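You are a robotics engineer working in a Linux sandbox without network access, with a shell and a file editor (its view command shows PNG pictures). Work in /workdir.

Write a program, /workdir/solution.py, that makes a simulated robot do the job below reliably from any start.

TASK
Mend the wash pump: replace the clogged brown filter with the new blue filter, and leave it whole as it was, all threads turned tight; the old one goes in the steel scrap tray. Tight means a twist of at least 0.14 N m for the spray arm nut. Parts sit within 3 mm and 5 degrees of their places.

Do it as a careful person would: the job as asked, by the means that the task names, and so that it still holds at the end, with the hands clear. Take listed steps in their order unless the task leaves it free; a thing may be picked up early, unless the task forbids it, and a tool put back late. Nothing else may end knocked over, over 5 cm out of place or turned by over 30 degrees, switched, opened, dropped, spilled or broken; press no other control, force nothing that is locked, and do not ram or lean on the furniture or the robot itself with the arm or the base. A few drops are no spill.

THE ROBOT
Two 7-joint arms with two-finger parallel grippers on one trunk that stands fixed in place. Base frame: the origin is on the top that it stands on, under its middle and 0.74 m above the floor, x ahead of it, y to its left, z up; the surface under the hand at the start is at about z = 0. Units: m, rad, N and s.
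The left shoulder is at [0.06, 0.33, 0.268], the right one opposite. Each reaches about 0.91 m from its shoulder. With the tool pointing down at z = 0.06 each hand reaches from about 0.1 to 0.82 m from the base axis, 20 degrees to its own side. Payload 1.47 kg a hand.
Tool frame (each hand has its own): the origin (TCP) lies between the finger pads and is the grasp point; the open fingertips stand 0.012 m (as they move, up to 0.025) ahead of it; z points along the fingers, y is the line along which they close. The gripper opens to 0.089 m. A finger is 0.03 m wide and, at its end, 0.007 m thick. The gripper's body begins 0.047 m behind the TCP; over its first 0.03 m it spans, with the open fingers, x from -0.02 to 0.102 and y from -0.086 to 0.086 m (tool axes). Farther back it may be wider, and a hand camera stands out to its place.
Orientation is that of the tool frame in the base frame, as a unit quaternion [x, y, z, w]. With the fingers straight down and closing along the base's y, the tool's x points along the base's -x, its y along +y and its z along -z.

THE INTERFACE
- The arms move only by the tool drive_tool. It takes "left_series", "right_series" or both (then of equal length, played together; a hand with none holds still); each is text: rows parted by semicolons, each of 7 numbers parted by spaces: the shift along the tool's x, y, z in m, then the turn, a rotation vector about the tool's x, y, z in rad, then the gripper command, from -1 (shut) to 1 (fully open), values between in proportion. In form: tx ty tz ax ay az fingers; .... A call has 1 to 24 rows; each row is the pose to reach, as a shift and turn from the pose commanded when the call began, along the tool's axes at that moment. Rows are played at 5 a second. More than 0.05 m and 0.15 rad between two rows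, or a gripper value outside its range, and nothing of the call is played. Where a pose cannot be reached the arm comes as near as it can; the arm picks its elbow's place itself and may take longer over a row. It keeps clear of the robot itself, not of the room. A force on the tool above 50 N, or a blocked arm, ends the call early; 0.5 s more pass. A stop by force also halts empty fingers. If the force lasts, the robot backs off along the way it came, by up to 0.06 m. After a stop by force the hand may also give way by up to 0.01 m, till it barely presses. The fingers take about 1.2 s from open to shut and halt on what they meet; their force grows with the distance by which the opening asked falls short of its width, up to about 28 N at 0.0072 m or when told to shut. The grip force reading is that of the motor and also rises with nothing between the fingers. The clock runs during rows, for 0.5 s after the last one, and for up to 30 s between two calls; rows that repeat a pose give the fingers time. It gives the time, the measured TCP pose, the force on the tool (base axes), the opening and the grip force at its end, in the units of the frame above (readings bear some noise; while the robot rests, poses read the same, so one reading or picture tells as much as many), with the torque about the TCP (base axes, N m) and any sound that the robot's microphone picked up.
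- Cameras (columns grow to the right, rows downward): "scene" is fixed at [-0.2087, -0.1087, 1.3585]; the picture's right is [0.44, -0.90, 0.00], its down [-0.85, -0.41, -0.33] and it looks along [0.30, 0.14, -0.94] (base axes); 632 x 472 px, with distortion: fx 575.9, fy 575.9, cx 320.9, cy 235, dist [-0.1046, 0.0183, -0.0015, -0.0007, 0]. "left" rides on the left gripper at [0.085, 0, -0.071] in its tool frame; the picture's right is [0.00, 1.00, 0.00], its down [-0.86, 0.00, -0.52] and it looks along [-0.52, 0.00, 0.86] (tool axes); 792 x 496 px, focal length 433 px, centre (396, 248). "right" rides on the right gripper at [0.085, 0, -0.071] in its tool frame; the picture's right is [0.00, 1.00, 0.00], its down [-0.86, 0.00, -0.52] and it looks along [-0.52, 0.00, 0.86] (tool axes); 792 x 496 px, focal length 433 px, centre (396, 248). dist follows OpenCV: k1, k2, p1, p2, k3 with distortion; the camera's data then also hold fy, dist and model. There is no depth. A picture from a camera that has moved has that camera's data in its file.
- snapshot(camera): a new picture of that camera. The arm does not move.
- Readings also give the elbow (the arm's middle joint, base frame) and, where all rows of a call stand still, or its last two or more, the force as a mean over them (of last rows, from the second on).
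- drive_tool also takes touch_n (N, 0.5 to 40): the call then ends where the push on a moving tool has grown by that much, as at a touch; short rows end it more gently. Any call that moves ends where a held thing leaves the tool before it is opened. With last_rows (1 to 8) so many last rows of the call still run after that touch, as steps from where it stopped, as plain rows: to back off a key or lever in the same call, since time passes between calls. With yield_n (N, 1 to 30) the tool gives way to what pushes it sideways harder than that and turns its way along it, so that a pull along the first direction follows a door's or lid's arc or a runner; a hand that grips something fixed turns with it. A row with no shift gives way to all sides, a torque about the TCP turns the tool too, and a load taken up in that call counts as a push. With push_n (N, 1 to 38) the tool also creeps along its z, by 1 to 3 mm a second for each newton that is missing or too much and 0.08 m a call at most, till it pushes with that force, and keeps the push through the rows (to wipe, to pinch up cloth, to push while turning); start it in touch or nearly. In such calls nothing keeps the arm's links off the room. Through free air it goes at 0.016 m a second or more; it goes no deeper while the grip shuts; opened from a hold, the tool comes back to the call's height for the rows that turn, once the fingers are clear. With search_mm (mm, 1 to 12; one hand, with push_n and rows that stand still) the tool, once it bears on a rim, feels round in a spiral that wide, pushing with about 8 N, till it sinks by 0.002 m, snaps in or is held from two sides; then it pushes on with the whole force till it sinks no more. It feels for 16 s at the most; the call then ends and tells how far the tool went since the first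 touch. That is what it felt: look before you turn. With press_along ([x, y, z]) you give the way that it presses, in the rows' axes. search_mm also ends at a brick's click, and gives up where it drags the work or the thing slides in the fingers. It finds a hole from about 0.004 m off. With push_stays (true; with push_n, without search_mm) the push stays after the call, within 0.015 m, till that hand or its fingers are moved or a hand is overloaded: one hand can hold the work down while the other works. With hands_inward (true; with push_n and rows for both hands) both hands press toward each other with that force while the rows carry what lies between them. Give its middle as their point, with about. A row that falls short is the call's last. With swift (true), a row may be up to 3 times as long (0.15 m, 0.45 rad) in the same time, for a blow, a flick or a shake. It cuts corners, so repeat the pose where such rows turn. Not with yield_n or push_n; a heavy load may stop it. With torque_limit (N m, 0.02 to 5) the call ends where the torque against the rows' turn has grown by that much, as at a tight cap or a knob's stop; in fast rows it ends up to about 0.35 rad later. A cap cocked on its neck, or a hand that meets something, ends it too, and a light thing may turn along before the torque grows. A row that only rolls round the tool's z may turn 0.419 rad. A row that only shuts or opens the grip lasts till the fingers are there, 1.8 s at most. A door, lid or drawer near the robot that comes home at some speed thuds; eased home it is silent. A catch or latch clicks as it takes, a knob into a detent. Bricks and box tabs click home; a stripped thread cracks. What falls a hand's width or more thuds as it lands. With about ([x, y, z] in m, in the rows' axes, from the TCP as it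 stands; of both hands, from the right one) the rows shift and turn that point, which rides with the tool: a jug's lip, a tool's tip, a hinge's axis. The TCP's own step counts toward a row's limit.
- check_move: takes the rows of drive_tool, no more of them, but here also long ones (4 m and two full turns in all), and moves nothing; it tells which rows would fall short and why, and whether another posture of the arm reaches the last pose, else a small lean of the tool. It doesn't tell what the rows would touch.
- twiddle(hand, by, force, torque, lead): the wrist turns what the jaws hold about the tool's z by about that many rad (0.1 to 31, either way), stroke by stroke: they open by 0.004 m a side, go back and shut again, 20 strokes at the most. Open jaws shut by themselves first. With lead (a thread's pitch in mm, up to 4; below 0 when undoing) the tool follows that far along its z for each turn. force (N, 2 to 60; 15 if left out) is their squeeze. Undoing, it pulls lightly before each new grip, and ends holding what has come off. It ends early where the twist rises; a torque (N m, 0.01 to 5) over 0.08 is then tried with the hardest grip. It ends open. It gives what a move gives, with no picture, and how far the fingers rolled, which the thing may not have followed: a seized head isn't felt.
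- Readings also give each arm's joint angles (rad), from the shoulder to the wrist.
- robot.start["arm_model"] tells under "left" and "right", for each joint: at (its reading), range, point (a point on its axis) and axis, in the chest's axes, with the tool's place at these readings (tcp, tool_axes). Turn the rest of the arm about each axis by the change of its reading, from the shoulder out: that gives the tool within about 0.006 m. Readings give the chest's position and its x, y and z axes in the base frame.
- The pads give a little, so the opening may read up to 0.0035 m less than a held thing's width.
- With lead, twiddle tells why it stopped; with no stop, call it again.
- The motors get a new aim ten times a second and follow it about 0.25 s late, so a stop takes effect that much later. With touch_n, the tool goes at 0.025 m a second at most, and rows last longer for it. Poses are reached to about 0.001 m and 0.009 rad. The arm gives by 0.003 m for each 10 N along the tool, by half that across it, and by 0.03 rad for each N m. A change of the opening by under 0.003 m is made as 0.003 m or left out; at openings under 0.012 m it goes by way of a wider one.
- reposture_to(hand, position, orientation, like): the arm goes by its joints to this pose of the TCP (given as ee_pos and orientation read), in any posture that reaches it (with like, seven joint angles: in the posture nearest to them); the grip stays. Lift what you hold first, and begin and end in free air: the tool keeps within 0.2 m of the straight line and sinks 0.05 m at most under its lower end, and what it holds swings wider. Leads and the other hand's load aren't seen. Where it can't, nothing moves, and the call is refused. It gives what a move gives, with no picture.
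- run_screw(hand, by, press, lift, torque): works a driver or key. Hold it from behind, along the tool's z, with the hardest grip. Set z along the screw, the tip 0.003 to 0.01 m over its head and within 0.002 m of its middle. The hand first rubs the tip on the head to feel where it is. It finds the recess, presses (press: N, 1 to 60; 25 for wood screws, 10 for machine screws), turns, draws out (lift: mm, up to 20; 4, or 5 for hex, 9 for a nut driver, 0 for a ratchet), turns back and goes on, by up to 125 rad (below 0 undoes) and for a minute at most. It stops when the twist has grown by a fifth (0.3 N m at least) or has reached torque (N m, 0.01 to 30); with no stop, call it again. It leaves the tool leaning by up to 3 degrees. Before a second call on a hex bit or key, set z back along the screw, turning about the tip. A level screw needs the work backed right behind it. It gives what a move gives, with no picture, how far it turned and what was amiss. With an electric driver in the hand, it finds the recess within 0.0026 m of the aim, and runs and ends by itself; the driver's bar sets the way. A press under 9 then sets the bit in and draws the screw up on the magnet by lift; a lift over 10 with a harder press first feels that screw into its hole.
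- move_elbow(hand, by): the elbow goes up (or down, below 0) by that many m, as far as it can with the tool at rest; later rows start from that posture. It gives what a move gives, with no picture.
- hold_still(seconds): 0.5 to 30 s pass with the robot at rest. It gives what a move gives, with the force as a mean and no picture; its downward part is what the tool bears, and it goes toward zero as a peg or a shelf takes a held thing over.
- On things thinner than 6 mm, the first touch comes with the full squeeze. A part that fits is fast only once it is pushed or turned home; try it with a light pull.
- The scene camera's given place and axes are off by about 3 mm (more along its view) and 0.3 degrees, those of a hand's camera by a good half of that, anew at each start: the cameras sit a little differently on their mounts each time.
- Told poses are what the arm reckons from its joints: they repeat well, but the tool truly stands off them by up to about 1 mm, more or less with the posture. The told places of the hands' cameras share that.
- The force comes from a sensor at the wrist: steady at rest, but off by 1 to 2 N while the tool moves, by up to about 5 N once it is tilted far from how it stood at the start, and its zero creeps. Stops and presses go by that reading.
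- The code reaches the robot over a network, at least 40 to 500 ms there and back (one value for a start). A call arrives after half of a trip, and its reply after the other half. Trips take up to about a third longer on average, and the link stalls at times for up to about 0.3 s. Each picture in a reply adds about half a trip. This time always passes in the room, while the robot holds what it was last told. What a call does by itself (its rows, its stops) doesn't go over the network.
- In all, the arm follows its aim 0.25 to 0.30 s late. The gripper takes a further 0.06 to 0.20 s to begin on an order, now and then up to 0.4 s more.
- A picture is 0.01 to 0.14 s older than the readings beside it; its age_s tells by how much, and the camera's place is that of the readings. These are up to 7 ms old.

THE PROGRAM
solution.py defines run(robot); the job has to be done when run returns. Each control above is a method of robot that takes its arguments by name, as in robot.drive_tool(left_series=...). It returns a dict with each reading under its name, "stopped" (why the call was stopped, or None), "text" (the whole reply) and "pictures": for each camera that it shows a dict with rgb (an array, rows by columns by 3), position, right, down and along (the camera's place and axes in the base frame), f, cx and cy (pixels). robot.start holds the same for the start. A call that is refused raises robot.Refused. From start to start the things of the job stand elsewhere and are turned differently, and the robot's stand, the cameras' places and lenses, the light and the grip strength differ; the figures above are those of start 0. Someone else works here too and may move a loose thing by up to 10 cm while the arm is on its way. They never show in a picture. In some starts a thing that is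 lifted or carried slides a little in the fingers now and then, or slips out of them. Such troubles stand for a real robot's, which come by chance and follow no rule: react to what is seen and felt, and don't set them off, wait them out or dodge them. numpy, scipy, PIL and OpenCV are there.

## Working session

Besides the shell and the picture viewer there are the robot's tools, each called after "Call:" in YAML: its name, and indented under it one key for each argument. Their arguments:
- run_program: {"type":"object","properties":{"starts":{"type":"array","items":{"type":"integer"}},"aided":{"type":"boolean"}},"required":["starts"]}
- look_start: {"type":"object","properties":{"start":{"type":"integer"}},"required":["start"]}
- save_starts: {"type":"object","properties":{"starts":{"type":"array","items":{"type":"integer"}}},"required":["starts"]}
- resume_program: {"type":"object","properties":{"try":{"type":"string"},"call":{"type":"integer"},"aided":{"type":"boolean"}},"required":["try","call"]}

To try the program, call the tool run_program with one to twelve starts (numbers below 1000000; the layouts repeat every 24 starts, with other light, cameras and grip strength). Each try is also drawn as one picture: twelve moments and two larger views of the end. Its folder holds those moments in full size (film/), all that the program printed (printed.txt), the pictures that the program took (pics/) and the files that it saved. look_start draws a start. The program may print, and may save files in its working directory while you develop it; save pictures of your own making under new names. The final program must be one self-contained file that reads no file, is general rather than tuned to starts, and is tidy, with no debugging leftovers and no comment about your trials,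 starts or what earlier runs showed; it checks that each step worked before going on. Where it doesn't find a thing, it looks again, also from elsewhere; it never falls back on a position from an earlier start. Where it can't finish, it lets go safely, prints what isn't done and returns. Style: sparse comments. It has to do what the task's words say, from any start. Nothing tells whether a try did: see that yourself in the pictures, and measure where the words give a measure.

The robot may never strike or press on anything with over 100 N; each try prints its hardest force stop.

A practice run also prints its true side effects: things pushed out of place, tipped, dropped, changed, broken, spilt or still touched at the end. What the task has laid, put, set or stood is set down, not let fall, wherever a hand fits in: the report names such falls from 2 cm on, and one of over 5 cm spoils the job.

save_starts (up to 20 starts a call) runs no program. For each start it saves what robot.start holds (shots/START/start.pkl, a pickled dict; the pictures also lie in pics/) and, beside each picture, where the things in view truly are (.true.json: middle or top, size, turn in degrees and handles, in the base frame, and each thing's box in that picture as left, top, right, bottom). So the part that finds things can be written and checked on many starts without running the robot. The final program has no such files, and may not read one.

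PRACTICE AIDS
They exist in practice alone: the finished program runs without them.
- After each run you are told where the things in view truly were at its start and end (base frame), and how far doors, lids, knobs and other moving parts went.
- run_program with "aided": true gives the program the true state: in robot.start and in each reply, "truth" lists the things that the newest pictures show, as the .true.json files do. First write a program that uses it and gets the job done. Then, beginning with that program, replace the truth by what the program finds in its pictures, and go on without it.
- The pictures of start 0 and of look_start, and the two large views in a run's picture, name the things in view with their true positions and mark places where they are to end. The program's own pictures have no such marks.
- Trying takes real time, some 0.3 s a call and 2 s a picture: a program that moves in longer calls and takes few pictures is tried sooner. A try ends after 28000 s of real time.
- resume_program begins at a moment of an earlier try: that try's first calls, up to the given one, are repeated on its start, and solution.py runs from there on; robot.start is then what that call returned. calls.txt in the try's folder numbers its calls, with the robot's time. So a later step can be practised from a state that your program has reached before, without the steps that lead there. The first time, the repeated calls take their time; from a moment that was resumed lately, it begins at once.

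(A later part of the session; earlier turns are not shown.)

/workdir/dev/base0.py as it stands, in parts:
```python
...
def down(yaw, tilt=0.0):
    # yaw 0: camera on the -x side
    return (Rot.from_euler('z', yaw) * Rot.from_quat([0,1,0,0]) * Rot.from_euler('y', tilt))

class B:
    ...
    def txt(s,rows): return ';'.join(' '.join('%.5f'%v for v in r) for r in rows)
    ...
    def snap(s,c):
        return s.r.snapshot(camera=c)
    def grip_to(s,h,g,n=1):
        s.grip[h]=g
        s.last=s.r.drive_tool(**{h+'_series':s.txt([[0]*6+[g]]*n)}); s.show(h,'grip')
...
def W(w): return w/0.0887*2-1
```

Call:
resume_program:
  try: "006_start0"
  call: 63
  aided: true

```text
start 0: the program ran to its end; ended at 335 s after 40 calls; force stops 0; side effects: pump nut is still touched; picture: runs/007_start0/film.png
truly, at the start (base frame, m): blue filter middle [0.314, 0.475, 0.015], turned 3.0 degrees; white spray arm middle [0.17, 0.15, 0.087], turned -90.0 degrees; spray arm nut middle [0.17, 0.15, 0.11], turned -90.0 degrees; clogged brown filter middle [0.17, 0.15, 0.061], turned -90.0 degrees; pump scrap top [0.2, -0.16, 0.004], turned -90.0 degrees; leaflet middle [0.488, 0.163, 0.133], turned -91.0 degrees; wash pump middle [0.17, 0.141, 0.057], turned -90.0 degrees; steel scrap tray middle [0.2, -0.16, 0.011], turned -90.0 degrees
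truly, at the end (base frame, m): blue filter middle [0.167, 0.152, 0.061], turned -87.0 degrees; white spray arm middle [0.166, 0.151, 0.087], turned -90.0 degrees; spray arm nut middle [0.167, 0.151, 0.119], turned -77.0 degrees; clogged brown filter middle [0.2, -0.159, 0.019], turned -88.0 degrees; pump scrap top [0.2, -0.16, 0.004], turned -90.0 degrees; wash pump middle [0.167, 0.143, 0.057], turned -88.0 degrees; leaflet middle [0.488, 0.163, 0.133], turned -91.0 degrees; steel scrap tray middle [0.2, -0.16, 0.011], turned -90.0 degrees
t [0.2994, -0.0195, 0.0256] [0.    0.    1.571] F [-0.2, -0.2, 0.4] T [0.03, -0.03, 0.0] w 0.038 27.7 q [0.682, 0.248, 0.274, 2.421, -0.143, 0.485, -0.496] stop None []
 t 326.6 left [0.2978, -0.0202, 0.1602] [0.    0.    1.571] F [0.0, -0.2, -0.1] T [0.04, 0.0, 0.0] w 0.038 28.0 q [0.646, -0.07, 0.325, 2.323, 0.03, 0.885, -0.62] stop None []
 t 328.5 left [0.1674, 0.1523, 0.1595] [0.    0.002 1.571] F [-0.1, -0.1, -0.1] T [0.03, -0.01, 0.0] w 0.038 27.8 q [0.796, -0.993, 0.234, 2.964, 0.215, 1.166, -0.731] stop None []
 t 329.4 left [0.1668, 0.151, 0.1456] [0.    0.    1.571] F [0.0, -0.2, 0.0] T [0.04, 0.01, 0.0] w 0.038 28.2 q [0.805, -0.967, 0.248, 2.991, 0.227, 1.112, -0.726] stop None []
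   TRUTH [('blue filter', [0.167, 0.152, 0.061], -87.0, 0, {}), ('white spray arm', [0.166, 0.151, 0.087], -90.0, 0, {}), ('spray arm nut', [0.167, 0.15, 0.13], 94.0, 0, {}), ('clogged brown filter', [0.2, -0.159, 0.019], -88.0, 0, {})]
 t 331.4 left [0.1668, 0.1518, 0.1359] [0.    0.    1.571] F [-0.2, 0.0, 0.4] T [0.04, -0.02, 0.0] w 0.0376 27.2 q [0.81, -0.955, 0.253, 3.016, 0.234, 1.077, -0.726] stop stopped in row 6 (left hand): the force on the tool changed by as much as was asked; the commanded pose now lies on the row's line, as far along as the tool got []
   TRUTH [('blue filter', [0.167, 0.152, 0.061], -87.0, 0, {}), ('white spray arm', [0.166, 0.151, 0.087], -90.0, 0, {}), ('spray arm nut', [0.167, 0.151, 0.12], 95.0, 0, {}), ('clogged brown filter', [0.2, -0.159, 0.019], -88.0, 0, {})]
 t 333.3 left [0.1669, 0.1516, 0.1354] [ 0.    -0.004  0.066] F [-1.2, 0.8, 3.4] T [0.06, 0.03, 0.01] w 0.0376 27.9 q [1.121, -0.935, -0.098, 3.021, -0.094, 1.054, -1.967] stop None []
    ["left joints allow a turn about the tool's z of: [2.094, -6.109]"]
   TRUTH [('blue filter', [0.167, 0.152, 0.061], -87.0, 0, {}), ('white spray arm', [0.166, 0.151, 0.087], -90.0, 0, {}), ('spray arm nut', [0.167, 0.151, 0.12], 9.0, 0, {}), ('clogged brown filter', [0.2, -0.159, 0.019], -88.0, 0, {})]
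 t 335.1 left [0.1666, 0.1512, 0.135] [ 0.    -0.002 -1.434] F [-0.9, 1.5, 3.6] T [0.05, 0.03, 0.03] w 0.0376 27.7 q [1.581, -1.07, -0.6, 2.993, -0.564, 1.192, -3.084] stop None []
    ["left joints allow a turn about the tool's z of: [0.524, -6.283]"]
   TRUTH [('blue filter', [0.167, 0.152, 0.061], -87.0, 0, {}), ('white spray arm', [0.166, 0.151, 0.087], -90.0, 0, {}), ('spray arm nut', [0.167, 0.151, 0.119], -77.0, 0, {}), ('clogged brown filter', [0.2, -0.159, 0.019], -88.0, 0, {})]
```

```bash
cd /workdir/dev && tail -2 ../runs/007_start0/calls.txt; cat > e6.py <<'EOF'
def run(robot):
    b=B(robot); pi=np.pi
    def roll(a,g,step=0.4,dz=0,**kw):
        n=int(np.ceil(abs(a)/step))
        rows=[[0,0,dz*(i+1)/n,0,0,a*(i+1)/n,g] for i in range(n)]
        b.last=robot.drive_tool(left_series=b.txt(rows),**kw); 
    def sh():
        l=b.last; print(l['clock'],l['left_ee_pos'],'yaw %.3f'%(Rot.from_quat(l['left_orientation'])*down(0).inv()).as_rotvec()[2],l['left_ft_force'],l['left_wrist_torque'],l['left_gripper_width'],(l['stopped'] or '')[:90],[x for x in l['text'].split('\n') if 'sound' in x or 'heard' in x])
    def nut():
        r=b.snap('left')
        print('   ',[(t['centre'],t['yaw']) for t in r['truth'] if t['name'] in('spray arm nut','wash pump','white spray arm')])
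    b.grip_to('left',W(0.05))
    for k in range(7):
        roll(-4.4,W(0.05)); sh()
        b.grip_to('left',-1)
        roll(4.4,-1,dz=4.4/6.283*0.0015,torque_limit=0.08); sh(); nut()
        if b.last['stopped']: break
        b.grip_to('left',W(0.05))
    for k in range(22):
        roll(0.05,-1); sh()
        if k%4==3: nut()
EOF
cat base0.py e6.py > ../solution.py
```

```text
102 335.1 s drive_tool
103 335.3 s snapshot
```

Call:
resume_program:
  try: "007_start0"
  call: 102
  aided: true

```text
start 0: the program ran to its end; ended at 426 s after 63 calls; force stops 0; side effects: pump nut is still touched; picture: runs/008_start0/film.png
truly, at the start (base frame, m): blue filter middle [0.314, 0.475, 0.015], turned 3.0 degrees; white spray arm middle [0.17, 0.15, 0.087], turned -90.0 degrees; spray arm nut middle [0.17, 0.15, 0.11], turned -90.0 degrees; clogged brown filter middle [0.17, 0.15, 0.061], turned -90.0 degrees; pump scrap top [0.2, -0.16, 0.004], turned -90.0 degrees; leaflet middle [0.488, 0.163, 0.133], turned -91.0 degrees; wash pump middle [0.17, 0.141, 0.057], turned -90.0 degrees; steel scrap tray middle [0.2, -0.16, 0.011], turned -90.0 degrees
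truly, at the end (base frame, m): blue filter middle [0.159, 0.147, 0.063], turned -87.0 degrees; white spray arm middle [0.158, 0.146, 0.089], turned -89.0 degrees; spray arm nut middle [0.159, 0.146, 0.113], turned -81.0 degrees; clogged brown filter middle [0.2, -0.159, 0.019], turned -88.0 degrees; pump scrap top [0.2, -0.16, 0.004], turned -90.0 degrees; wash pump middle [0.159, 0.138, 0.058], turned -87.0 degrees; leaflet middle [0.488, 0.163, 0.133], turned -91.0 degrees; steel scrap tray middle [0.2, -0.16, 0.011], turned -90.0 degrees
2.871] stop None []
405.3 [0.1666, 0.1516, 0.126] yaw -1.479 [0.8, 0.3, 0.4] [0.02, -0.06, -0.03] 0.0376  []
406.1 [0.1666, 0.1515, 0.1259] yaw -1.528 [0.4, 0.4, 0.2] [-0.01, -0.04, 0.01] 0.0376  []
407.0 [0.1666, 0.1516, 0.1259] yaw -1.579 [0.1, -0.1, 0.3] [0.01, -0.04, 0.02] 0.0376  []
407.9 [0.1666, 0.1515, 0.1259] yaw -1.626 [-0.1, 0.1, 0.4] [0.0, -0.05, 0.01] 0.0376  []
    [([0.166, 0.151, 0.087], -90.0), ([0.167, 0.151, 0.111], -51.0), ([0.167, 0.143, 0.057], -88.0)]
409.0 [0.1666, 0.1515, 0.1259] yaw -1.681 [-0.1, -0.4, 0.3] [0.03, -0.06, 0.03] 0.0376  []
409.8 [0.1666, 0.1515, 0.1259] yaw -1.731 [0.4, -0.2, 0.2] [-0.01, -0.05, 0.02] 0.0376  []
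410.7 [0.1666, 0.1515, 0.1259] yaw -1.779 [0.0, 0.4, 0.3] [0.01, -0.05, 0.02] 0.0376  []
411.7 [0.1666, 0.1515, 0.1259] yaw -1.832 [0.0, 0.0, 0.2] [0.01, -0.06, 0.02] 0.0376  []
    [([0.166, 0.151, 0.087], -90.0), ([0.167, 0.151, 0.111], -63.0), ([0.167, 0.143, 0.057], -88.0)]
412.8 [0.1665, 0.1515, 0.1259] yaw -1.877 [0.7, -0.8, -0.6] [0.0, -0.06, 0.02] 0.0376  []
413.7 [0.1665, 0.1515, 0.1259] yaw -1.926 [0.5, -0.5, -0.9] [-0.01, -0.05, 0.02] 0.0376  []
414.6 [0.1666, 0.1515, 0.1258] yaw -1.977 [-0.9, -0.2, 0.4] [0.01, -0.04, 0.03] 0.0376  []
416.2 [0.1665, 0.1515, 0.1258] yaw -2.029 [0.4, 0.0, -1.0] [0.0, -0.06, 0.02] 0.0376  []
    [([0.166, 0.151, 0.087], -90.0), ([0.167, 0.151, 0.111], -74.0), ([0.167, 0.143, 0.057], -88.0)]
417.3 [0.1665, 0.1515, 0.1258] yaw -2.074 [3.5, 0.4, -4.4] [0.02, -0.06, 0.02] 0.0376  []
418.2 [0.1665, 0.1515, 0.1258] yaw -2.074 [3.3, 0.3, -4.4] [0.03, -0.1, 0.0] 0.0376  []
419.1 [0.1646, 0.1514, 0.126] yaw -2.090 [3.0, 5.1, -4.9] [0.07, -0.06, 0.01] 0.0376  []
420.0 [0.1639, 0.1504, 0.1261] yaw -2.096 [2.7, 2.7, -7.4] [0.02, -0.06, -0.01] 0.0376  []
    [([0.164, 0.15, 0.087], -89.0), ([0.164, 0.151, 0.111], -78.0), ([0.165, 0.142, 0.057], -87.0)]
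421.1 [0.162, 0.1498, 0.1261] yaw -2.106 [0.7, 3.4, -10.6] [0.03, -0.05, 0.01] 0.0376  []
421.9 [0.1616, 0.1495, 0.1263] yaw -2.118 [0.3, 4.2, -9.9] [0.01, -0.02, 0.0] 0.0376  []
422.8 [0.1607, 0.148, 0.1266] yaw -2.127 [0.1, 0.9, -14.4] [0.02, -0.03, 0.02] 0.0376  []
423.7 [0.1608, 0.1477, 0.1271] yaw -2.135 [0.3, 0.4, -15.3] [-0.02, 0.0, 0.03] 0.0376  []
    [([0.16, 0.148, 0.088], -89.0), ([0.161, 0.148, 0.112], -80.0), ([0.162, 0.14, 0.057], -87.0)]
424.8 [0.1593, 0.1472, 0.1271] yaw -2.144 [0.0, 0.0, -15.7] [0.02, -0.04, 0.03] 0.0376  []
425.7 [0.1585, 0.1457, 0.128] yaw -2.156 [-0.4, -0.2, -16.5] [0.1, -0.02, 0.0] 0.0376  []
```

```bash
cd /workdir/runs/008_start0; cut -c1-200 printed.txt | head -42; sed -n '103,150p' calls.txt | tr '\n' ';'
```

```text
grip t 336.4 left [0.1664, 0.1514, 0.134] [ 0.    -0.002 -1.434] F [-0.2, -0.1, 0.1] T [0.02, -0.03, -0.01] w 0.05 0.1 q [1.592, -1.073, -0.613, 2.995, -0.576, 1.194, -3.075] stop None []
339.4 [0.1662, 0.1511, 0.1339] yaw 2.971 [0.1, -0.1, 0.1] [0.02, 0.01, 0.0] 0.05  []
grip t 340.9 left [0.1662, 0.1515, 0.1339] [-0.009 -0.009  2.967] F [0.3, 1.7, 0.6] T [0.08, -0.02, -0.01] w 0.0376 28.4 q [0.791, -0.953, 0.288, 3.018, 0.258, 1.072, 0.66] stop None []
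346.0 [0.1667, 0.1513, 0.1327] yaw -1.434 [0.8, 0.6, 0.2] [0.0, -0.01, -0.03] 0.0376  []
    [([0.166, 0.151, 0.087], -90.0), ([0.167, 0.151, 0.118], 30.0), ([0.167, 0.143, 0.057], -88.0)]
grip t 348.3 left [0.1666, 0.1515, 0.1334] [ 0.002 -0.002 -1.434] F [-0.1, -0.2, 0.3] T [0.03, -0.01, -0.01] w 0.0497 0.0 q [1.744, -1.171, -0.752, 2.976, -0.714, 1.293, -2.948] stop None []
351.2 [0.1663, 0.1515, 0.133] yaw 2.971 [0.0, -0.2, 0.1] [0.03, -0.01, 0.0] 0.0497  []
grip t 353.0 left [0.1664, 0.1516, 0.1331] [-0.003 -0.009  2.969] F [0.2, 1.1, 0.6] T [0.06, 0.0, -0.01] w 0.0376 28.4 q [0.906, -0.93, 0.155, 3.023, 0.136, 1.051, 0.757] stop None []
355.9 [0.1667, 0.1511, 0.1318] yaw -1.431 [-0.8, -0.1, 0.2] [-0.06, 0.12, 0.02] 0.0376  []
    [([0.166, 0.151, 0.087], -90.0), ([0.167, 0.151, 0.117], 139.0), ([0.167, 0.143, 0.057], -88.0)]
grip t 357.4 left [0.1667, 0.1511, 0.1317] [ 0.002 -0.002 -1.434] F [-0.1, -0.1, 0.2] T [0.03, -0.01, 0.0] w 0.0504 0.0 q [1.812, -1.227, -0.813, 2.971, -0.78, 1.347, -2.89] stop None []
360.2 [0.1668, 0.1508, 0.1319] yaw 2.971 [-0.1, 0.1, 0.4] [0.0, -0.02, -0.01] 0.0504  []
grip t 361.7 left [0.1668, 0.1512, 0.132] [-0.009 -0.009  2.969] F [-0.2, 0.0, 0.8] T [0.08, -0.02, 0.02] w 0.038 28.0 q [0.937, -0.925, 0.119, 3.026, 0.101, 1.042, 0.787] stop None []
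364.6 [0.1664, 0.1515, 0.131] yaw -1.434 [-0.1, 0.7, 0.9] [-0.07, 0.32, -0.02] 0.038  []
    [([0.166, 0.151, 0.087], -90.0), ([0.167, 0.151, 0.116], -114.0), ([0.167, 0.143, 0.057], -88.0)]
grip t 366.1 left [0.1664, 0.1515, 0.1309] [ 0.002  0.    -1.434] F [-0.1, -0.1, 0.4] T [0.01, -0.01, 0.0] w 0.05 0.1 q [1.834, -1.246, -0.834, 2.969, -0.801, 1.367, -2.871] stop None []
368.9 [0.1667, 0.1512, 0.131] yaw 2.973 [-0.3, -0.2, 0.2] [0.02, -0.04, -0.01] 0.05  []
grip t 370.4 left [0.1666, 0.1513, 0.131] [-0.009 -0.006  2.969] F [-0.1, 0.9, 0.8] T [0.06, -0.02, 0.0] w 0.0373 27.1 q [0.972, -0.923, 0.079, 3.032, 0.066, 1.033, 0.813] stop None []
374.1 [0.1666, 0.1515, 0.1296] yaw -1.431 [0.6, 0.6, 0.5] [-0.18, 0.41, 0.02] 0.0373  []
    [([0.166, 0.151, 0.087], -90.0), ([0.167, 0.151, 0.115], -6.0), ([0.167, 0.143, 0.057], -88.0)]
grip t 375.6 left [0.1665, 0.1516, 0.1295] [ 0.002 -0.002 -1.429] F [-0.3, -0.4, 0.4] T [0.06, -0.04, -0.01] w 0.05 0.0 q [1.831, -1.246, -0.838, 2.972, -0.805, 1.361, -2.868] stop None []
378.4 [0.1662, 0.1512, 0.1293] yaw 2.971 [-0.3, -0.1, -0.1] [0.01, -0.03, 0.0] 0.05  []
grip t 379.8 left [0.1664, 0.1514, 0.1296] [-0.003 -0.009  2.969] F [0.1, 1.8, 0.8] T [0.08, -0.03, 0.0] w 0.038 28.2 q [0.984, -0.916, 0.063, 3.032, 0.052, 1.03, 0.824] stop None []
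383.0 [0.1666, 0.1513, 0.1284] yaw -1.434 [-0.5, 0.5, 0.6] [-0.07, 0.33, -0.03] 0.038  []
    [([0.166, 0.151, 0.087], -90.0), ([0.167, 0.151, 0.113], 102.0), ([0.167, 0.143, 0.057], -88.0)]
grip t 384.5 left [0.1666, 0.1513, 0.1283] [ 0.002 -0.002 -1.431] F [0.0, -0.3, 0.3] T [0.04, 0.0, -0.01] w 0.05 0.0 q [1.831, -1.241, -0.841, 2.974, -0.808, 1.356, -2.869] stop None []
387.5 [0.1666, 0.1513, 0.1286] yaw 2.969 [-0.2, -0.2, 0.3] [0.03, -0.03, 0.0] 0.05  []
grip t 389.1 left [0.1667, 0.1514, 0.1288] [-0.009 -0.006  2.969] F [-0.2, 0.9, 0.8] T [0.07, -0.04, -0.02] w 0.0376 27.3 q [0.976, -0.916, 0.077, 3.033, 0.061, 1.025, 0.819] stop None []
393.1 [0.1666, 0.1518, 0.1277] yaw -1.428 [-0.2, 0.6, 0.1] [0.02, -0.02, 0.01] 0.0376  []
    [([0.166, 0.151, 0.087], -90.0), ([0.167, 0.151, 0.112], -150.0), ([0.167, 0.143, 0.057], -88.0)]
grip t 394.4 left [0.1666, 0.1518, 0.1277] [ 0.     0.    -1.428] F [-0.2, -0.1, 0.0] T [0.02, -0.03, 0.0] w 0.0497 0.0 q [1.82, -1.236, -0.84, 2.976, -0.805, 1.347, -2.875] stop None []
397.3 [0.1663, 0.1515, 0.1276] yaw 2.975 [-0.1, -0.1, 0.2] [0.02, -0.01, 0.0] 0.0497  []
grip t 398.8 left [0.1663, 0.1517, 0.1276] [-0.009 -0.006  2.971] F [0.2, 0.6, 0.7] T [0.03, 0.0, 0.0] w 0.0376 27.0 q [0.983, -0.918, 0.07, 3.039, 0.058, 1.019, 0.826] stop None []
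402.1 [0.1666, 0.1513, 0.1262] yaw -1.434 [-1.1, 0.1, 0.4] [0.02, -0.01, 0.01] 0.0376  []
    [([0.166, 0.151, 0.087], -90.0), ([0.167, 0.151, 0.111], -42.0), ([0.167, 0.143, 0.057], -88.0)]
grip t 403.6 left [0.1666, 0.1513, 0.1261] [ 0.     0.    -1.431] F [-0.3, -0.1, 0.4] T [0.02, -0.05, 0.0] w 0.0504 0.1 q [1.827, -1.237, -0.848, 2.978, -0.815, 1.347, -2.871] stop None []
405.3 [0.1666, 0.1516, 0.126] yaw -1.479 [0.8, 0.3, 0.4] [0.02, -0.06, -0.03] 0.0376  []
406.1 [0.1666, 0.1515, 0.1259] yaw -1.528 [0.4, 0.4, 0.2] [-0.01, -0.04, 0.01] 0.0376  []
407.0 [0.1666, 0.1516, 0.1259] yaw -1.579 [0.1, -0.1, 0.3] [0.01, -0.04, 0.02] 0.0376  []
407.9 [0.1666, 0.1515, 0.1259] yaw -1.626 [-0.1, 0.1, 0.4] [0.0, -0.05, 0.01] 0.0376  []
    [([0.166, 0.151, 0.087], -90.0), ([0.167, 0.151, 0.111], -51.0), ([0.167, 0.143, 0.057], -88.0)]
409.0 [0.1666, 0.1515, 0.1259] yaw -1.681 [-0.1, -0.4, 0.3] [0.03, -0.06, 0.03] 0.0376  []
103 336.4 s drive_tool;104 339.4 s drive_tool;105 340.9 s drive_tool;106 346.0 s drive_tool;107 346.1 s snapshot;108 348.3 s drive_tool;109 351.2 s drive_tool;110 353.0 s drive_tool;111 355.9 s drive_tool;112 356.0 s snapshot;113 357.4 s drive_tool;114 360.2 s drive_tool;115 361.7 s drive_tool;116 364.6 s drive_tool;117 364.7 s snapshot;118 366.1 s drive_tool;119 368.9 s drive_tool;120 370.4 s drive_tool;121 374.1 s drive_tool;122 374.2 s snapshot;123 375.6 s drive_tool;124 378.4 s drive_tool;125 379.8 s drive_tool;126 383.0 s drive_tool;127 383.2 s snapshot;128 384.5 s drive_tool;129 387.5 s drive_tool;130 389.1 s drive_tool;131 393.1 s drive_tool;132 393.3 s snapshot;133 394.4 s drive_tool;134 397.3 s drive_tool;135 398.8 s drive_tool;136 402.1 s drive_tool;137 402.2 s snapshot;138 403.6 s drive_tool;139 405.3 s drive_tool;140 406.1 s drive_tool;141 407.0 s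 drive_tool;142 407.9 s drive_tool;143 408.0 s snapshot;144 409.0 s drive_tool;145 409.8 s drive_tool;146 410.7 s drive_tool;147 411.7 s drive_tool;148 411.9 s snapshot;149 412.8 s drive_tool;150 413.7 s drive_tool;
```

```bash
cd /workdir/dev && python3 - <<'EOF'
s=open('e6.py').read()
s=s[:s.index("    b.grip_to('left',W(0.05))\n    for k in range(7)")]
s+='''    roll(-5.0,W(0.05)); sh()
    b.grip_to('left',-1)
    for k in range(75):
        roll(0.05,-1,dz=0.05/6.283*0.0015); sh()
        if k%6==5: nut()
        if 'crack' in b.last['text']: print(b.last['text'][-300:]); break
    nut()
'''
open('e7.py','w').write(s)
EOF
cat base0.py e7.py > ../solution.py
```

```text
(no output)
```

Call:
resume_program:
  try: "008_start0"
  call: 138
  aided: true

```text
start 0: the program ran to its end; ended at 479 s after 90 calls; force stops 0; side effects: pump nut is still touched; picture: runs/009_start0/film.png
truly, at the start (base frame, m): blue filter middle [0.314, 0.475, 0.015], turned 3.0 degrees; white spray arm middle [0.17, 0.15, 0.087], turned -90.0 degrees; spray arm nut middle [0.17, 0.15, 0.11], turned -90.0 degrees; clogged brown filter middle [0.17, 0.15, 0.061], turned -90.0 degrees; pump scrap top [0.2, -0.16, 0.004], turned -90.0 degrees; leaflet middle [0.488, 0.163, 0.133], turned -91.0 degrees; wash pump middle [0.17, 0.141, 0.057], turned -90.0 degrees; steel scrap tray middle [0.2, -0.16, 0.011], turned -90.0 degrees
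truly, at the end (base frame, m): blue filter middle [0.167, 0.152, 0.061], turned -87.0 degrees; white spray arm middle [0.166, 0.151, 0.087], turned -90.0 degrees; spray arm nut middle [0.167, 0.151, 0.11], turned 103.0 degrees; clogged brown filter middle [0.2, -0.159, 0.019], turned -88.0 degrees; pump scrap top [0.2, -0.16, 0.004], turned -90.0 degrees; wash pump middle [0.167, 0.143, 0.057], turned -88.0 degrees; leaflet middle [0.488, 0.163, 0.133], turned -91.0 degrees; steel scrap tray middle [0.2, -0.16, 0.011], turned -90.0 degrees
 0.02] 0.0376  []
459.6 [0.1667, 0.1518, 0.1257] yaw 0.878 [0.6, -1.8, -3.9] [0.01, -0.08, 0.03] 0.0376  []
    [([0.166, 0.151, 0.087], -90.0), ([0.167, 0.151, 0.11], 163.0), ([0.167, 0.143, 0.057], -88.0)]
460.7 [0.1667, 0.1518, 0.1257] yaw 0.827 [0.9, -1.8, -4.0] [0.02, -0.07, 0.03] 0.0376  []
461.6 [0.1667, 0.1517, 0.1257] yaw 0.778 [1.2, -1.7, -4.0] [0.01, -0.07, 0.03] 0.0376  []
462.4 [0.1667, 0.1517, 0.1257] yaw 0.728 [0.9, -1.8, -4.1] [0.04, -0.05, 0.02] 0.0376  []
463.3 [0.1667, 0.1517, 0.1257] yaw 0.675 [0.6, -1.7, -4.0] [0.01, -0.08, 0.03] 0.0376  []
464.2 [0.1667, 0.1517, 0.1257] yaw 0.630 [1.0, -1.5, -4.1] [0.0, -0.09, 0.03] 0.0376  []
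465.1 [0.1667, 0.1516, 0.1256] yaw 0.580 [0.8, -1.5, -4.1] [0.03, -0.08, 0.02] 0.0376  []
    [([0.166, 0.151, 0.087], -90.0), ([0.167, 0.151, 0.11], 146.0), ([0.167, 0.143, 0.057], -88.0)]
466.1 [0.1667, 0.1516, 0.1256] yaw 0.524 [0.6, -1.8, -4.1] [0.02, -0.07, 0.02] 0.0376  []
467.0 [0.1667, 0.1516, 0.1256] yaw 0.478 [0.8, -1.8, -4.2] [0.02, -0.07, 0.03] 0.0376  []
467.9 [0.1667, 0.1516, 0.1256] yaw 0.427 [1.0, -1.8, -4.0] [0.01, -0.09, 0.03] 0.0376  []
468.8 [0.1667, 0.1516, 0.1256] yaw 0.376 [0.7, -1.9, -4.0] [0.03, -0.08, 0.03] 0.0376  []
469.6 [0.1667, 0.1516, 0.1256] yaw 0.323 [1.0, -1.9, -4.0] [0.02, -0.05, 0.02] 0.0376  []
470.5 [0.1667, 0.1515, 0.1256] yaw 0.279 [1.0, -0.4, -4.1] [-0.23, -0.16, 0.03] 0.0376  []
    [([0.166, 0.151, 0.087], -90.0), ([0.167, 0.151, 0.11], 129.0), ([0.167, 0.143, 0.057], -88.0)]
471.6 [0.1667, 0.1515, 0.1256] yaw 0.224 [1.0, -1.8, -3.9] [0.03, -0.05, 0.03] 0.0376  []
472.5 [0.1667, 0.1515, 0.1256] yaw 0.174 [1.1, -1.9, -4.0] [0.02, -0.06, 0.03] 0.0376  []
473.3 [0.1667, 0.1515, 0.1256] yaw 0.126 [1.0, -1.9, -4.1] [0.01, -0.06, 0.06] 0.0376  []
474.2 [0.1667, 0.1515, 0.1256] yaw 0.078 [0.6, -2.1, -4.0] [0.03, -0.08, 0.09] 0.0376  []
475.1 [0.1667, 0.1515, 0.1255] yaw 0.032 [0.8, -1.7, -4.1] [0.01, -0.07, 0.11] 0.0376  []
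476.0 [0.1667, 0.1515, 0.1255] yaw -0.020 [0.7, -1.9, -4.1] [0.04, -0.1, 0.14] 0.0376  []
    [([0.166, 0.151, 0.087], -90.0), ([0.167, 0.151, 0.11], 112.0), ([0.167, 0.143, 0.057], -88.0)]
477.0 [0.1667, 0.1515, 0.1255] yaw -0.068 [0.6, -1.7, -4.1] [0.05, -0.07, 0.16] 0.0376  []
477.9 [0.1667, 0.1515, 0.1255] yaw -0.116 [0.3, -1.7, -4.1] [0.0, -0.09, 0.18] 0.0376  []
478.8 [0.1667, 0.1515, 0.1255] yaw -0.168 [0.7, -2.0, -4.0] [0.03, -0.09, 0.22] 0.0376  []
    [([0.166, 0.151, 0.087], -90.0), ([0.167, 0.151, 0.11], 103.0), ([0.167, 0.143, 0.057], -88.0)]
```

```bash
cd /workdir/runs/009_start0; cut -c1-200 printed.txt | awk '/yaw/{print $6,$9,$(NF-2),$NF; next}{print}' | tr '\n' '|'
```

```text
-2.708 0.3] -0.01] []|grip t 408.1 left [0.1665, 0.1515, 0.1264] [ 0.006 -0.003 -2.712] F [-0.6, 0.4, 0.8] T [0.04, -0.05, -0.02] w 0.0376 28.0 q [0.871, -0.927, 0.199, 3.04, 0.182, 1.025, 1.326] stop None []|-2.763 0.5] 0.02] []|-2.812 0.5] 0.02] []|-2.863 0.5] 0.03] []|-2.915 0.4] 0.02] []|-2.963 0.5] 0.02] []|-3.012 0.5] 0.03] []|    [([0.166, 0.151, 0.087], -90.0), ([0.167, 0.151, 0.111], -59.0), ([0.167, 0.143, 0.057], -88.0)]|-3.066 0.7] 0.02] []|-3.108 0.5] 0.02] []|3.124 0.5] 0.02] []|3.074 0.4] 0.02] []|3.025 0.3] 0.02] []|2.973 0.3] 0.02] []|    [([0.166, 0.151, 0.087], -90.0), ([0.167, 0.151, 0.111], -76.0), ([0.167, 0.143, 0.057], -88.0)]|2.919 0.3] 0.02] []|2.875 0.5] 0.01] []|2.826 0.3] 0.02] []|2.770 0.3] 0.01] []|2.722 0.2] 0.01] []|2.671 0.3] 0.03] []|    [([0.166, 0.151, 0.087], -90.0), ([0.167, 0.151, 0.111], -94.0), ([0.167, 0.143, 0.057], -88.0)]|2.620 0.4] 0.01] []|2.572 0.2] 0.02] []|2.521 0.3] 0.02] []|2.477 0.4] 0.01] []|2.422 0.6] 0.02] []|2.373 0.2] 0.02] []|    [([0.166, 0.151, 0.087], -90.0), ([0.167, 0.151, 0.111], -111.0), ([0.167, 0.143, 0.057],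 -88.0)]|2.325 0.3] 0.01] []|2.277 0.1] 0.02] []|2.228 0.1] 0.03] []|2.177 -0.3] 0.02] []|2.122 -0.4] 0.03] []|2.078 -0.2] 0.02] []|    [([0.166, 0.151, 0.087], -90.0), ([0.167, 0.151, 0.111], -128.0), ([0.167, 0.143, 0.057], -88.0)]|2.026 -0.2] 0.0] []|1.977 -3.0] 0.03] []|1.922 -3.9] -0.03] []|1.876 -3.1] 0.03] []|1.825 -3.0] 0.03] []|1.776 -3.2] 0.03] []|    [([0.166, 0.151, 0.087], -90.0), ([0.167, 0.151, 0.111], -145.0), ([0.167, 0.143, 0.057], -88.0)]|1.721 -3.1] 0.03] []|1.677 -3.5] 0.01] []|1.627 -3.5] 0.03] []|1.568 -3.8] 0.0] []|1.528 -3.9] 0.02] []|1.473 -3.7] 0.03] []|    [([0.166, 0.151, 0.087], -90.0), ([0.167, 0.151, 0.111], -162.0), ([0.167, 0.143, 0.057], -88.0)]|1.422 -3.8] 0.02] []|1.375 -3.8] 0.01] []|1.327 -3.8] 0.03] []|1.277 -3.8] 0.03] []|1.227 -4.0] 0.02] []|1.172 -3.9] 0.03] []|    [([0.166, 0.151, 0.087], -90.0), ([0.167, 0.151, 0.11], -180.0), ([0.167, 0.143, 0.057], -88.0)]|1.122 -3.8] 0.04] []|1.077 -4.1] 0.02] []|1.027 -4.1] 0.02] []|0.977 -3.9] 0.03] []|0.922 -4.1] 0.02] []|0.878 -3.9] 0.03] []|    [([0.166, 0.151, 0.087], -90.0), ([0.167, 0.151, 0.11], 163.0), ([0.167, 0.143, 0.057], -88.0)]|0.827 -4.0] 0.03] []|0.778 -4.0] 0.03] []|0.728 -4.1] 0.02] []|0.675 -4.0] 0.03] []|0.630 -4.1] 0.03] []|0.580 -4.1] 0.02] []|    [([0.166, 0.151, 0.087], -90.0), ([0.167, 0.151, 0.11], 146.0), ([0.167, 0.143, 0.057], -88.0)]|0.524 -4.1] 0.02] []|0.478 -4.2] 0.03] []|0.427 -4.0] 0.03] []|0.376 -4.0] 0.03] []|0.323 -4.0] 0.02] []|0.279 -4.1] 0.03] []|    [([0.166, 0.151, 0.087], -90.0), ([0.167, 0.151, 0.11], 129.0), ([0.167, 0.143, 0.057], -88.0)]|0.224 -3.9] 0.03] []|0.174 -4.0] 0.03] []|0.126 -4.1] 0.06] []|0.078 -4.0] 0.09] []|0.032 -4.1] 0.11] []|-0.020 -4.1] 0.14] []|    [([0.166, 0.151, 0.087], -90.0), ([0.167, 0.151, 0.11], 112.0), ([0.167, 0.143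, 0.057], -88.0)]|-0.068 -4.1] 0.16] []|-0.116 -4.1] 0.18] []|-0.168 -4.0] 0.22] []|    [([0.166, 0.151, 0.087], -90.0), ([0.167, 0.151, 0.11], 103.0), ([0.167, 0.143, 0.057], -88.0)]|
```

```bash
cd /workdir/dev && tail -2 ../runs/009_start0/calls.txt; python3 - <<'EOF'
s=open('e6.py').read()
s=s[:s.index("    b.grip_to('left',W(0.05))\n    for k in range(7)")]
s+='''    for k in range(22):
        roll(0.05,-1); sh()
        if k%6==5: nut()
        if 'crack' in b.last['text']: print(b.last['text'][-300:]); break
    nut()
'''
open('e8.py','w').write(s)
EOF
cat base0.py e8.py > ../solution.py
```

```text
227 478.8 s drive_tool
228 479.0 s snapshot
```

Call:
resume_program:
  try: "009_start0"
  call: 227
  aided: true

```text
start 0: the program ran to its end; ended at 501 s after 26 calls; force stops 0; side effects: pump nut is still touched; picture: runs/010_start0/film.png
truly, at the start (base frame, m): blue filter middle [0.314, 0.475, 0.015], turned 3.0 degrees; white spray arm middle [0.17, 0.15, 0.087], turned -90.0 degrees; spray arm nut middle [0.17, 0.15, 0.11], turned -90.0 degrees; clogged brown filter middle [0.17, 0.15, 0.061], turned -90.0 degrees; pump scrap top [0.2, -0.16, 0.004], turned -90.0 degrees; leaflet middle [0.488, 0.163, 0.133], turned -91.0 degrees; wash pump middle [0.17, 0.141, 0.057], turned -90.0 degrees; steel scrap tray middle [0.2, -0.16, 0.011], turned -90.0 degrees
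truly, at the end (base frame, m): blue filter middle [0.167, 0.152, 0.061], turned -87.0 degrees; white spray arm middle [0.166, 0.151, 0.087], turned -90.0 degrees; spray arm nut middle [0.167, 0.151, 0.11], turned 94.0 degrees; clogged brown filter middle [0.2, -0.159, 0.019], turned -88.0 degrees; pump scrap top [0.2, -0.16, 0.004], turned -90.0 degrees; wash pump middle [0.167, 0.143, 0.057], turned -88.0 degrees; leaflet middle [0.488, 0.163, 0.133], turned -91.0 degrees; steel scrap tray middle [0.2, -0.16, 0.011], turned -90.0 degrees
479.7 [0.1667, 0.1516, 0.1255] yaw -0.212 [0.6, -2.5, -4.1] [0.07, -0.11, 0.25] 0.0376  []
480.6 [0.1667, 0.1516, 0.1255] yaw -0.269 [0.7, -1.9, -4.1] [0.01, -0.04, 0.26] 0.0376  []
481.6 [0.1667, 0.1516, 0.1255] yaw -0.313 [0.7, -1.6, -4.4] [0.03, -0.08, 0.26] 0.0376  []
482.5 [0.1666, 0.1516, 0.1256] yaw -0.354 [-0.2, -1.7, -3.4] [0.04, -0.06, 0.52] 0.0376  []
483.5 [0.1666, 0.1516, 0.126] yaw -0.407 [-0.3, -1.9, -3.3] [0.0, -0.05, 0.48] 0.038  []
484.4 [0.1667, 0.1515, 0.1266] yaw -0.462 [-1.0, -0.7, -1.0] [0.02, -0.06, 0.4] 0.038  []
    [([0.166, 0.151, 0.087], -90.0), ([0.167, 0.151, 0.11], 94.0), ([0.167, 0.143, 0.057], -88.0)]
485.5 [0.1667, 0.1515, 0.1268] yaw -0.509 [-0.5, -0.3, 0.0] [0.03, -0.08, 0.29] 0.038  []
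486.4 [0.1666, 0.1516, 0.127] yaw -0.566 [-0.5, -0.6, 0.0] [0.02, -0.06, 0.38] 0.0376  []
487.3 [0.1665, 0.1517, 0.1269] yaw -0.614 [-0.6, -1.4, -0.1] [0.05, -0.07, 0.33] 0.0376  []
488.1 [0.1665, 0.1517, 0.1271] yaw -0.662 [-1.1, -0.6, 0.0] [0.03, -0.09, 0.36] 0.0376  []
489.8 [0.1665, 0.1517, 0.1272] yaw -0.705 [-1.8, 0.1, 0.2] [0.1, -0.08, 0.53] 0.0376  []
491.5 [0.1667, 0.1515, 0.1272] yaw -0.754 [-1.7, 0.5, 3.2] [0.05, -0.1, 0.45] 0.0376  []
    [([0.166, 0.151, 0.087], -90.0), ([0.167, 0.151, 0.11], 94.0), ([0.167, 0.143, 0.057], -88.0)]
492.6 [0.1671, 0.1509, 0.1273] yaw -0.806 [-0.7, -0.5, 2.6] [-0.02, -0.04, 0.53] 0.0376  []
493.5 [0.1666, 0.1514, 0.1273] yaw -0.860 [-0.9, -2.7, 2.7] [0.02, -0.07, 0.5] 0.0376  []
494.3 [0.1666, 0.1513, 0.1271] yaw -0.907 [-1.0, -0.6, 3.7] [0.03, -0.08, 0.47] 0.038  []
495.2 [0.1665, 0.1514, 0.1269] yaw -0.960 [-0.2, -1.2, 0.5] [-0.02, -0.06, 0.43] 0.038  []
496.1 [0.1665, 0.1514, 0.1268] yaw -1.011 [-0.9, -0.1, 0.3] [-0.01, -0.08, 0.42] 0.038  []
497.0 [0.1665, 0.1514, 0.1268] yaw -1.059 [-0.8, -0.3, 0.4] [0.0, -0.04, 0.37] 0.0376  []
    [([0.166, 0.151, 0.087], -90.0), ([0.167, 0.151, 0.11], 94.0), ([0.167, 0.143, 0.057], -88.0)]
498.1 [0.1665, 0.1515, 0.1268] yaw -1.108 [-0.8, -0.1, 0.3] [0.02, -0.04, 0.34] 0.0376  []
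499.0 [0.1665, 0.1515, 0.1268] yaw -1.162 [-0.8, -0.4, 0.3] [0.02, -0.08, 0.25] 0.0376  []
499.9 [0.1666, 0.1514, 0.1268] yaw -1.211 [-1.1, -0.4, 0.2] [0.04, -0.03, 0.47] 0.0373  []
500.7 [0.1666, 0.1513, 0.1268] yaw -1.250 [-1.2, -0.8, 0.1] [0.0, -0.06, 0.68] 0.0373  []
    [([0.166, 0.151, 0.087], -90.0), ([0.167, 0.151, 0.11], 94.0), ([0.167, 0.143, 0.057], -88.0)]
```

```bash
cd /workdir/dev && cat > vis.py <<'EOF'
import numpy as np, cv2, json, pickle
def load(path):
    c=json.load(open(path.replace('.png','.json'))); c['rgb']=cv2.imread(path)[:,:,::-1].copy()
    return c
def proj(c,P):
    P=np.asarray(P,float); d=P-np.array(c['position'])
    z=d@np.array(c['along']); x=d@np.array(c['right'])/z; y=d@np.array(c['down'])/z
    if 'dist' in c:
        k1,k2,p1,p2,k3=c['dist']; r2=x*x+y*y; g=1+k1*r2+k2*r2**2+k3*r2**3
        x,y=x*g+2*p1*x*y+p2*(r2+2*x*x), y*g+p1*(r2+2*y*y)+2*p2*x*y
    return np.stack([c['f']*x+c['cx'],c.get('fy',c['f'])*y+c['cy']],-1)
def ortho(c,z,x0,x1,y0,y1,res):
    X,Y=np.meshgrid(np.arange(x1,x0,-res),np.arange(y1,y0,-res),indexing='ij')
    uv=proj(c,np.stack([X,Y,np.full_like(X,z)],-1)).astype(np.float32)
    return cv2.remap(c['rgb'],uv[...,0],uv[...,1],cv2.INTER_LINEAR)
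def grid(im,x0,x1,y0,y1,res,step=0.1):
    im=im.copy()
    for x in np.arange(np.ceil(x0/step)*step,x1,step):
        r=int(round((x1-x)/res)); cv2.line(im,(0,r),(im.shape[1],r),(255,0,0),1); cv2.putText(im,'%.2f'%x,(2,r-2),0,0.4,(255,255,0),1)
    for y in np.arange(np.ceil(y0/step)*step,y1,step):
        r=int(round((y1-y)/res)); cv2.line(im,(r,0),(r,im.shape[0]),(255,0,0),1); cv2.putText(im,'%.2f'%y,(r+2,12),0,0.4,(255,255,0),1)
    return im
EOF
python3 -c "
from vis import *
o=[]
for s in (0,10,14,9):
    c=load(f'../shots/{s}/pics/000_scene.png')
    a=(-0.2,0.8,-0.7,0.9,0.002)
    o.append(grid(ortho(c,0,*a),*a))
cv2.imwrite('../pics/a.png',np.vstack([np.hstack(o[:2]),np.hstack(o[2:])])[:,:,::-1])
for s in range(24):
    d=pickle.load(open(f'../shots/{s}/start.pkl','rb'))
    print(s,[(k,p['rgb'].shape[:2],p['f'],p['cx'],p['cy'],'dist' in p) for k,p in d['pictures'].items()])
" | head -8
```

```text
0 [('scene', (472, 632), 575.9, 320.9, 235.0, True), ('right', (496, 792), 433.0, 396.0, 248.0, False), ('left', (496, 792), 433.0, 396.0, 248.0, False)]
1 [('scene', (472, 632), 502.0, 320.9, 235.0, True), ('right', (496, 792), 433.0, 396.0, 248.0, False), ('left', (496, 792), 433.0, 396.0, 248.0, False)]
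2 [('scene', (472, 632), 423.0, 320.9, 235.0, True), ('right', (496, 792), 433.0, 396.0, 248.0, False), ('left', (496, 792), 433.0, 396.0, 248.0, False)]
3 [('scene', (472, 632), 401.2, 320.9, 235.0, True), ('right', (496, 792), 433.0, 396.0, 248.0, False), ('left', (496, 792), 433.0, 396.0, 248.0, False)]
4 [('scene', (472, 632), 575.9, 320.9, 235.0, True), ('right', (496, 792), 433.0, 396.0, 248.0, False), ('left', (496, 792), 433.0, 396.0, 248.0, False)]
5 [('scene', (472, 632), 425.0, 320.9, 235.0, True), ('right', (496, 792), 433.0, 396.0, 248.0, False), ('left', (496, 792), 433.0, 396.0, 248.0, False)]
6 [('scene', (472, 632), 510.9, 320.9, 235.0, True), ('right', (496, 792), 433.0, 396.0, 248.0, False), ('left', (496, 792), 433.0, 396.0, 248.0, False)]
7 [('scene', (472, 632), 459.8, 320.9, 235.0, True), ('right', (496, 792), 433.0, 396.0, 248.0, False), ('left', (496, 792), 433.0, 396.0, 248.0, False)]
```

View /workdir/pics/a.png

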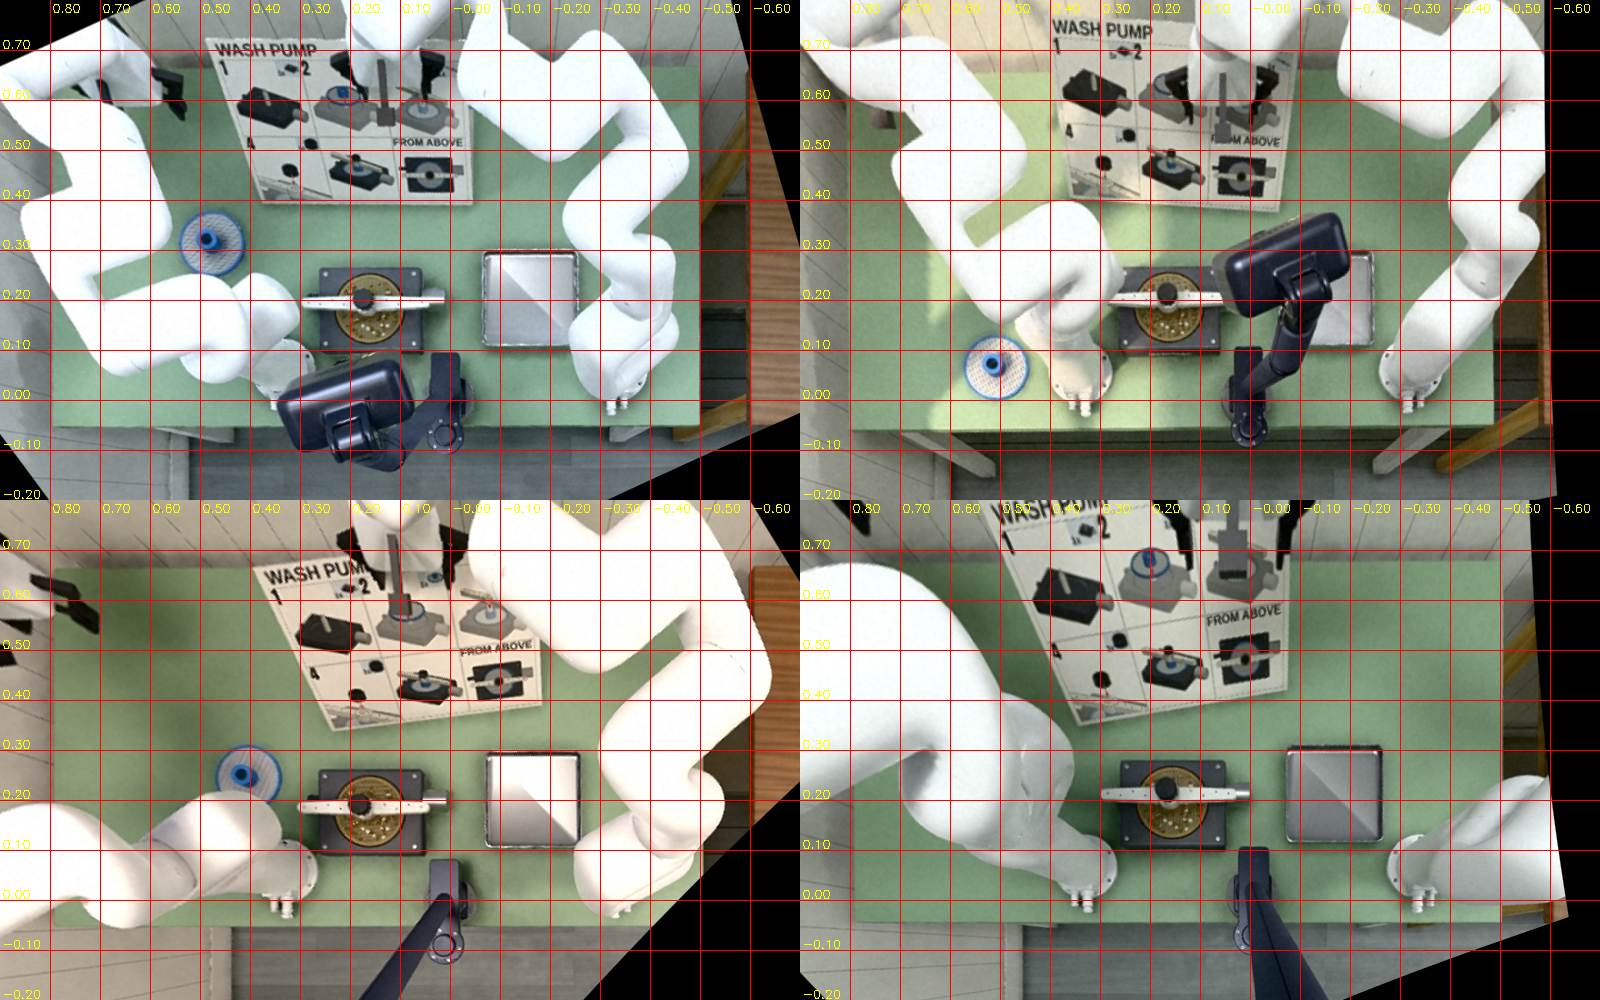

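```bash
cd /workdir/dev && cat >> vis.py <<'EOF'
def unproj(c,uv,z):
    uv=np.asarray(uv,float).reshape(-1,2)
    K=np.array([[c['f'],0,c['cx']],[0,c.get('fy',c['f']),c['cy']],[0,0,1]])
    n=cv2.undistortPoints(uv[:,None],K,np.array(c.get('dist',[0,0,0,0,0]),float))[:,0]
    d=n[:,:1]*np.array(c['right'])+n[:,1:]*np.array(c['down'])+np.array(c['along'])
    p=np.array(c['position']); return p+d*((z-p[2])/d[:,2])[:,None]
EOF
python3 -c "
from vis import *
np.set_printoptions(precision=4,suppress=True)
c=load('../shots/0/pics/000_left.png'); print(unproj(c,[(313,87),(330,275),(0,86),(283,275)],0))
c=load('../shots/0/pics/000_scene.png'); print(unproj(c,[(274,33)],0.265), unproj(c,[(257,138),(404,203)],0))
o=[]
for f,z in (('005_start0/pics/030_left',0.05),('004_start0/pics/008_left',0.05),('004_start0/pics/008_left',0.093)):
    c=load('../runs/'+f+'.png'); a=(0.07,0.27,-0.01,0.29,0.0005)
    o.append(grid(ortho(c,z,*a),*a,0.02))
c=load('../runs/006_start0/pics/057_left.png'); a=(0.19,0.39,0.1,0.4,0.0005);o.append(grid(ortho(c,0.017,*a),*a,0.02))
cv2.imwrite('../pics/a.png',cv2.resize(np.vstack([np.hstack(o[:2]),np.hstack(o[2:])])[:,:,::-1],None,fx=1.4,fy=1.4))
"
```

```text
[[0.396  0.3712 0.    ]
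 [0.5867 0.3703 0.    ]
 [0.3952 0.1102 0.    ]
 [0.5867 0.3204 0.    ]]
[[0.539  0.3743 0.265 ]] [[ 0.3944  0.3725  0.    ]
 [ 0.3924 -0.054   0.    ]]Traceback (most recent call last):
  File "<string>", line 11, in <module>
    cv2.imwrite('../pics/a.png',cv2.resize(np.vstack([np.hstack(o[:2]),np.hstack(o[2:])])[:,:,::-1],None,fx=1.4,fy=1.4))
                                           ~~~~~~~~~^^^^^^^^^^^^^^^^^^^^^^^^^^^^^^^^^^^^^
    return _nx.concatenate(arrs, 0, dtype=dtype, casting=casting)
           ~~~~~~~~~~~~~~~^^^^^^^^^^^^^^^^^^^^^^^^^^^^^^^^^^^^^^^
ValueError: all the input array dimensions except for the concatenation axis must match exactly, but along dimension 1, the array at index 0 has size 1200 and the array at index 1 has size 1201
```

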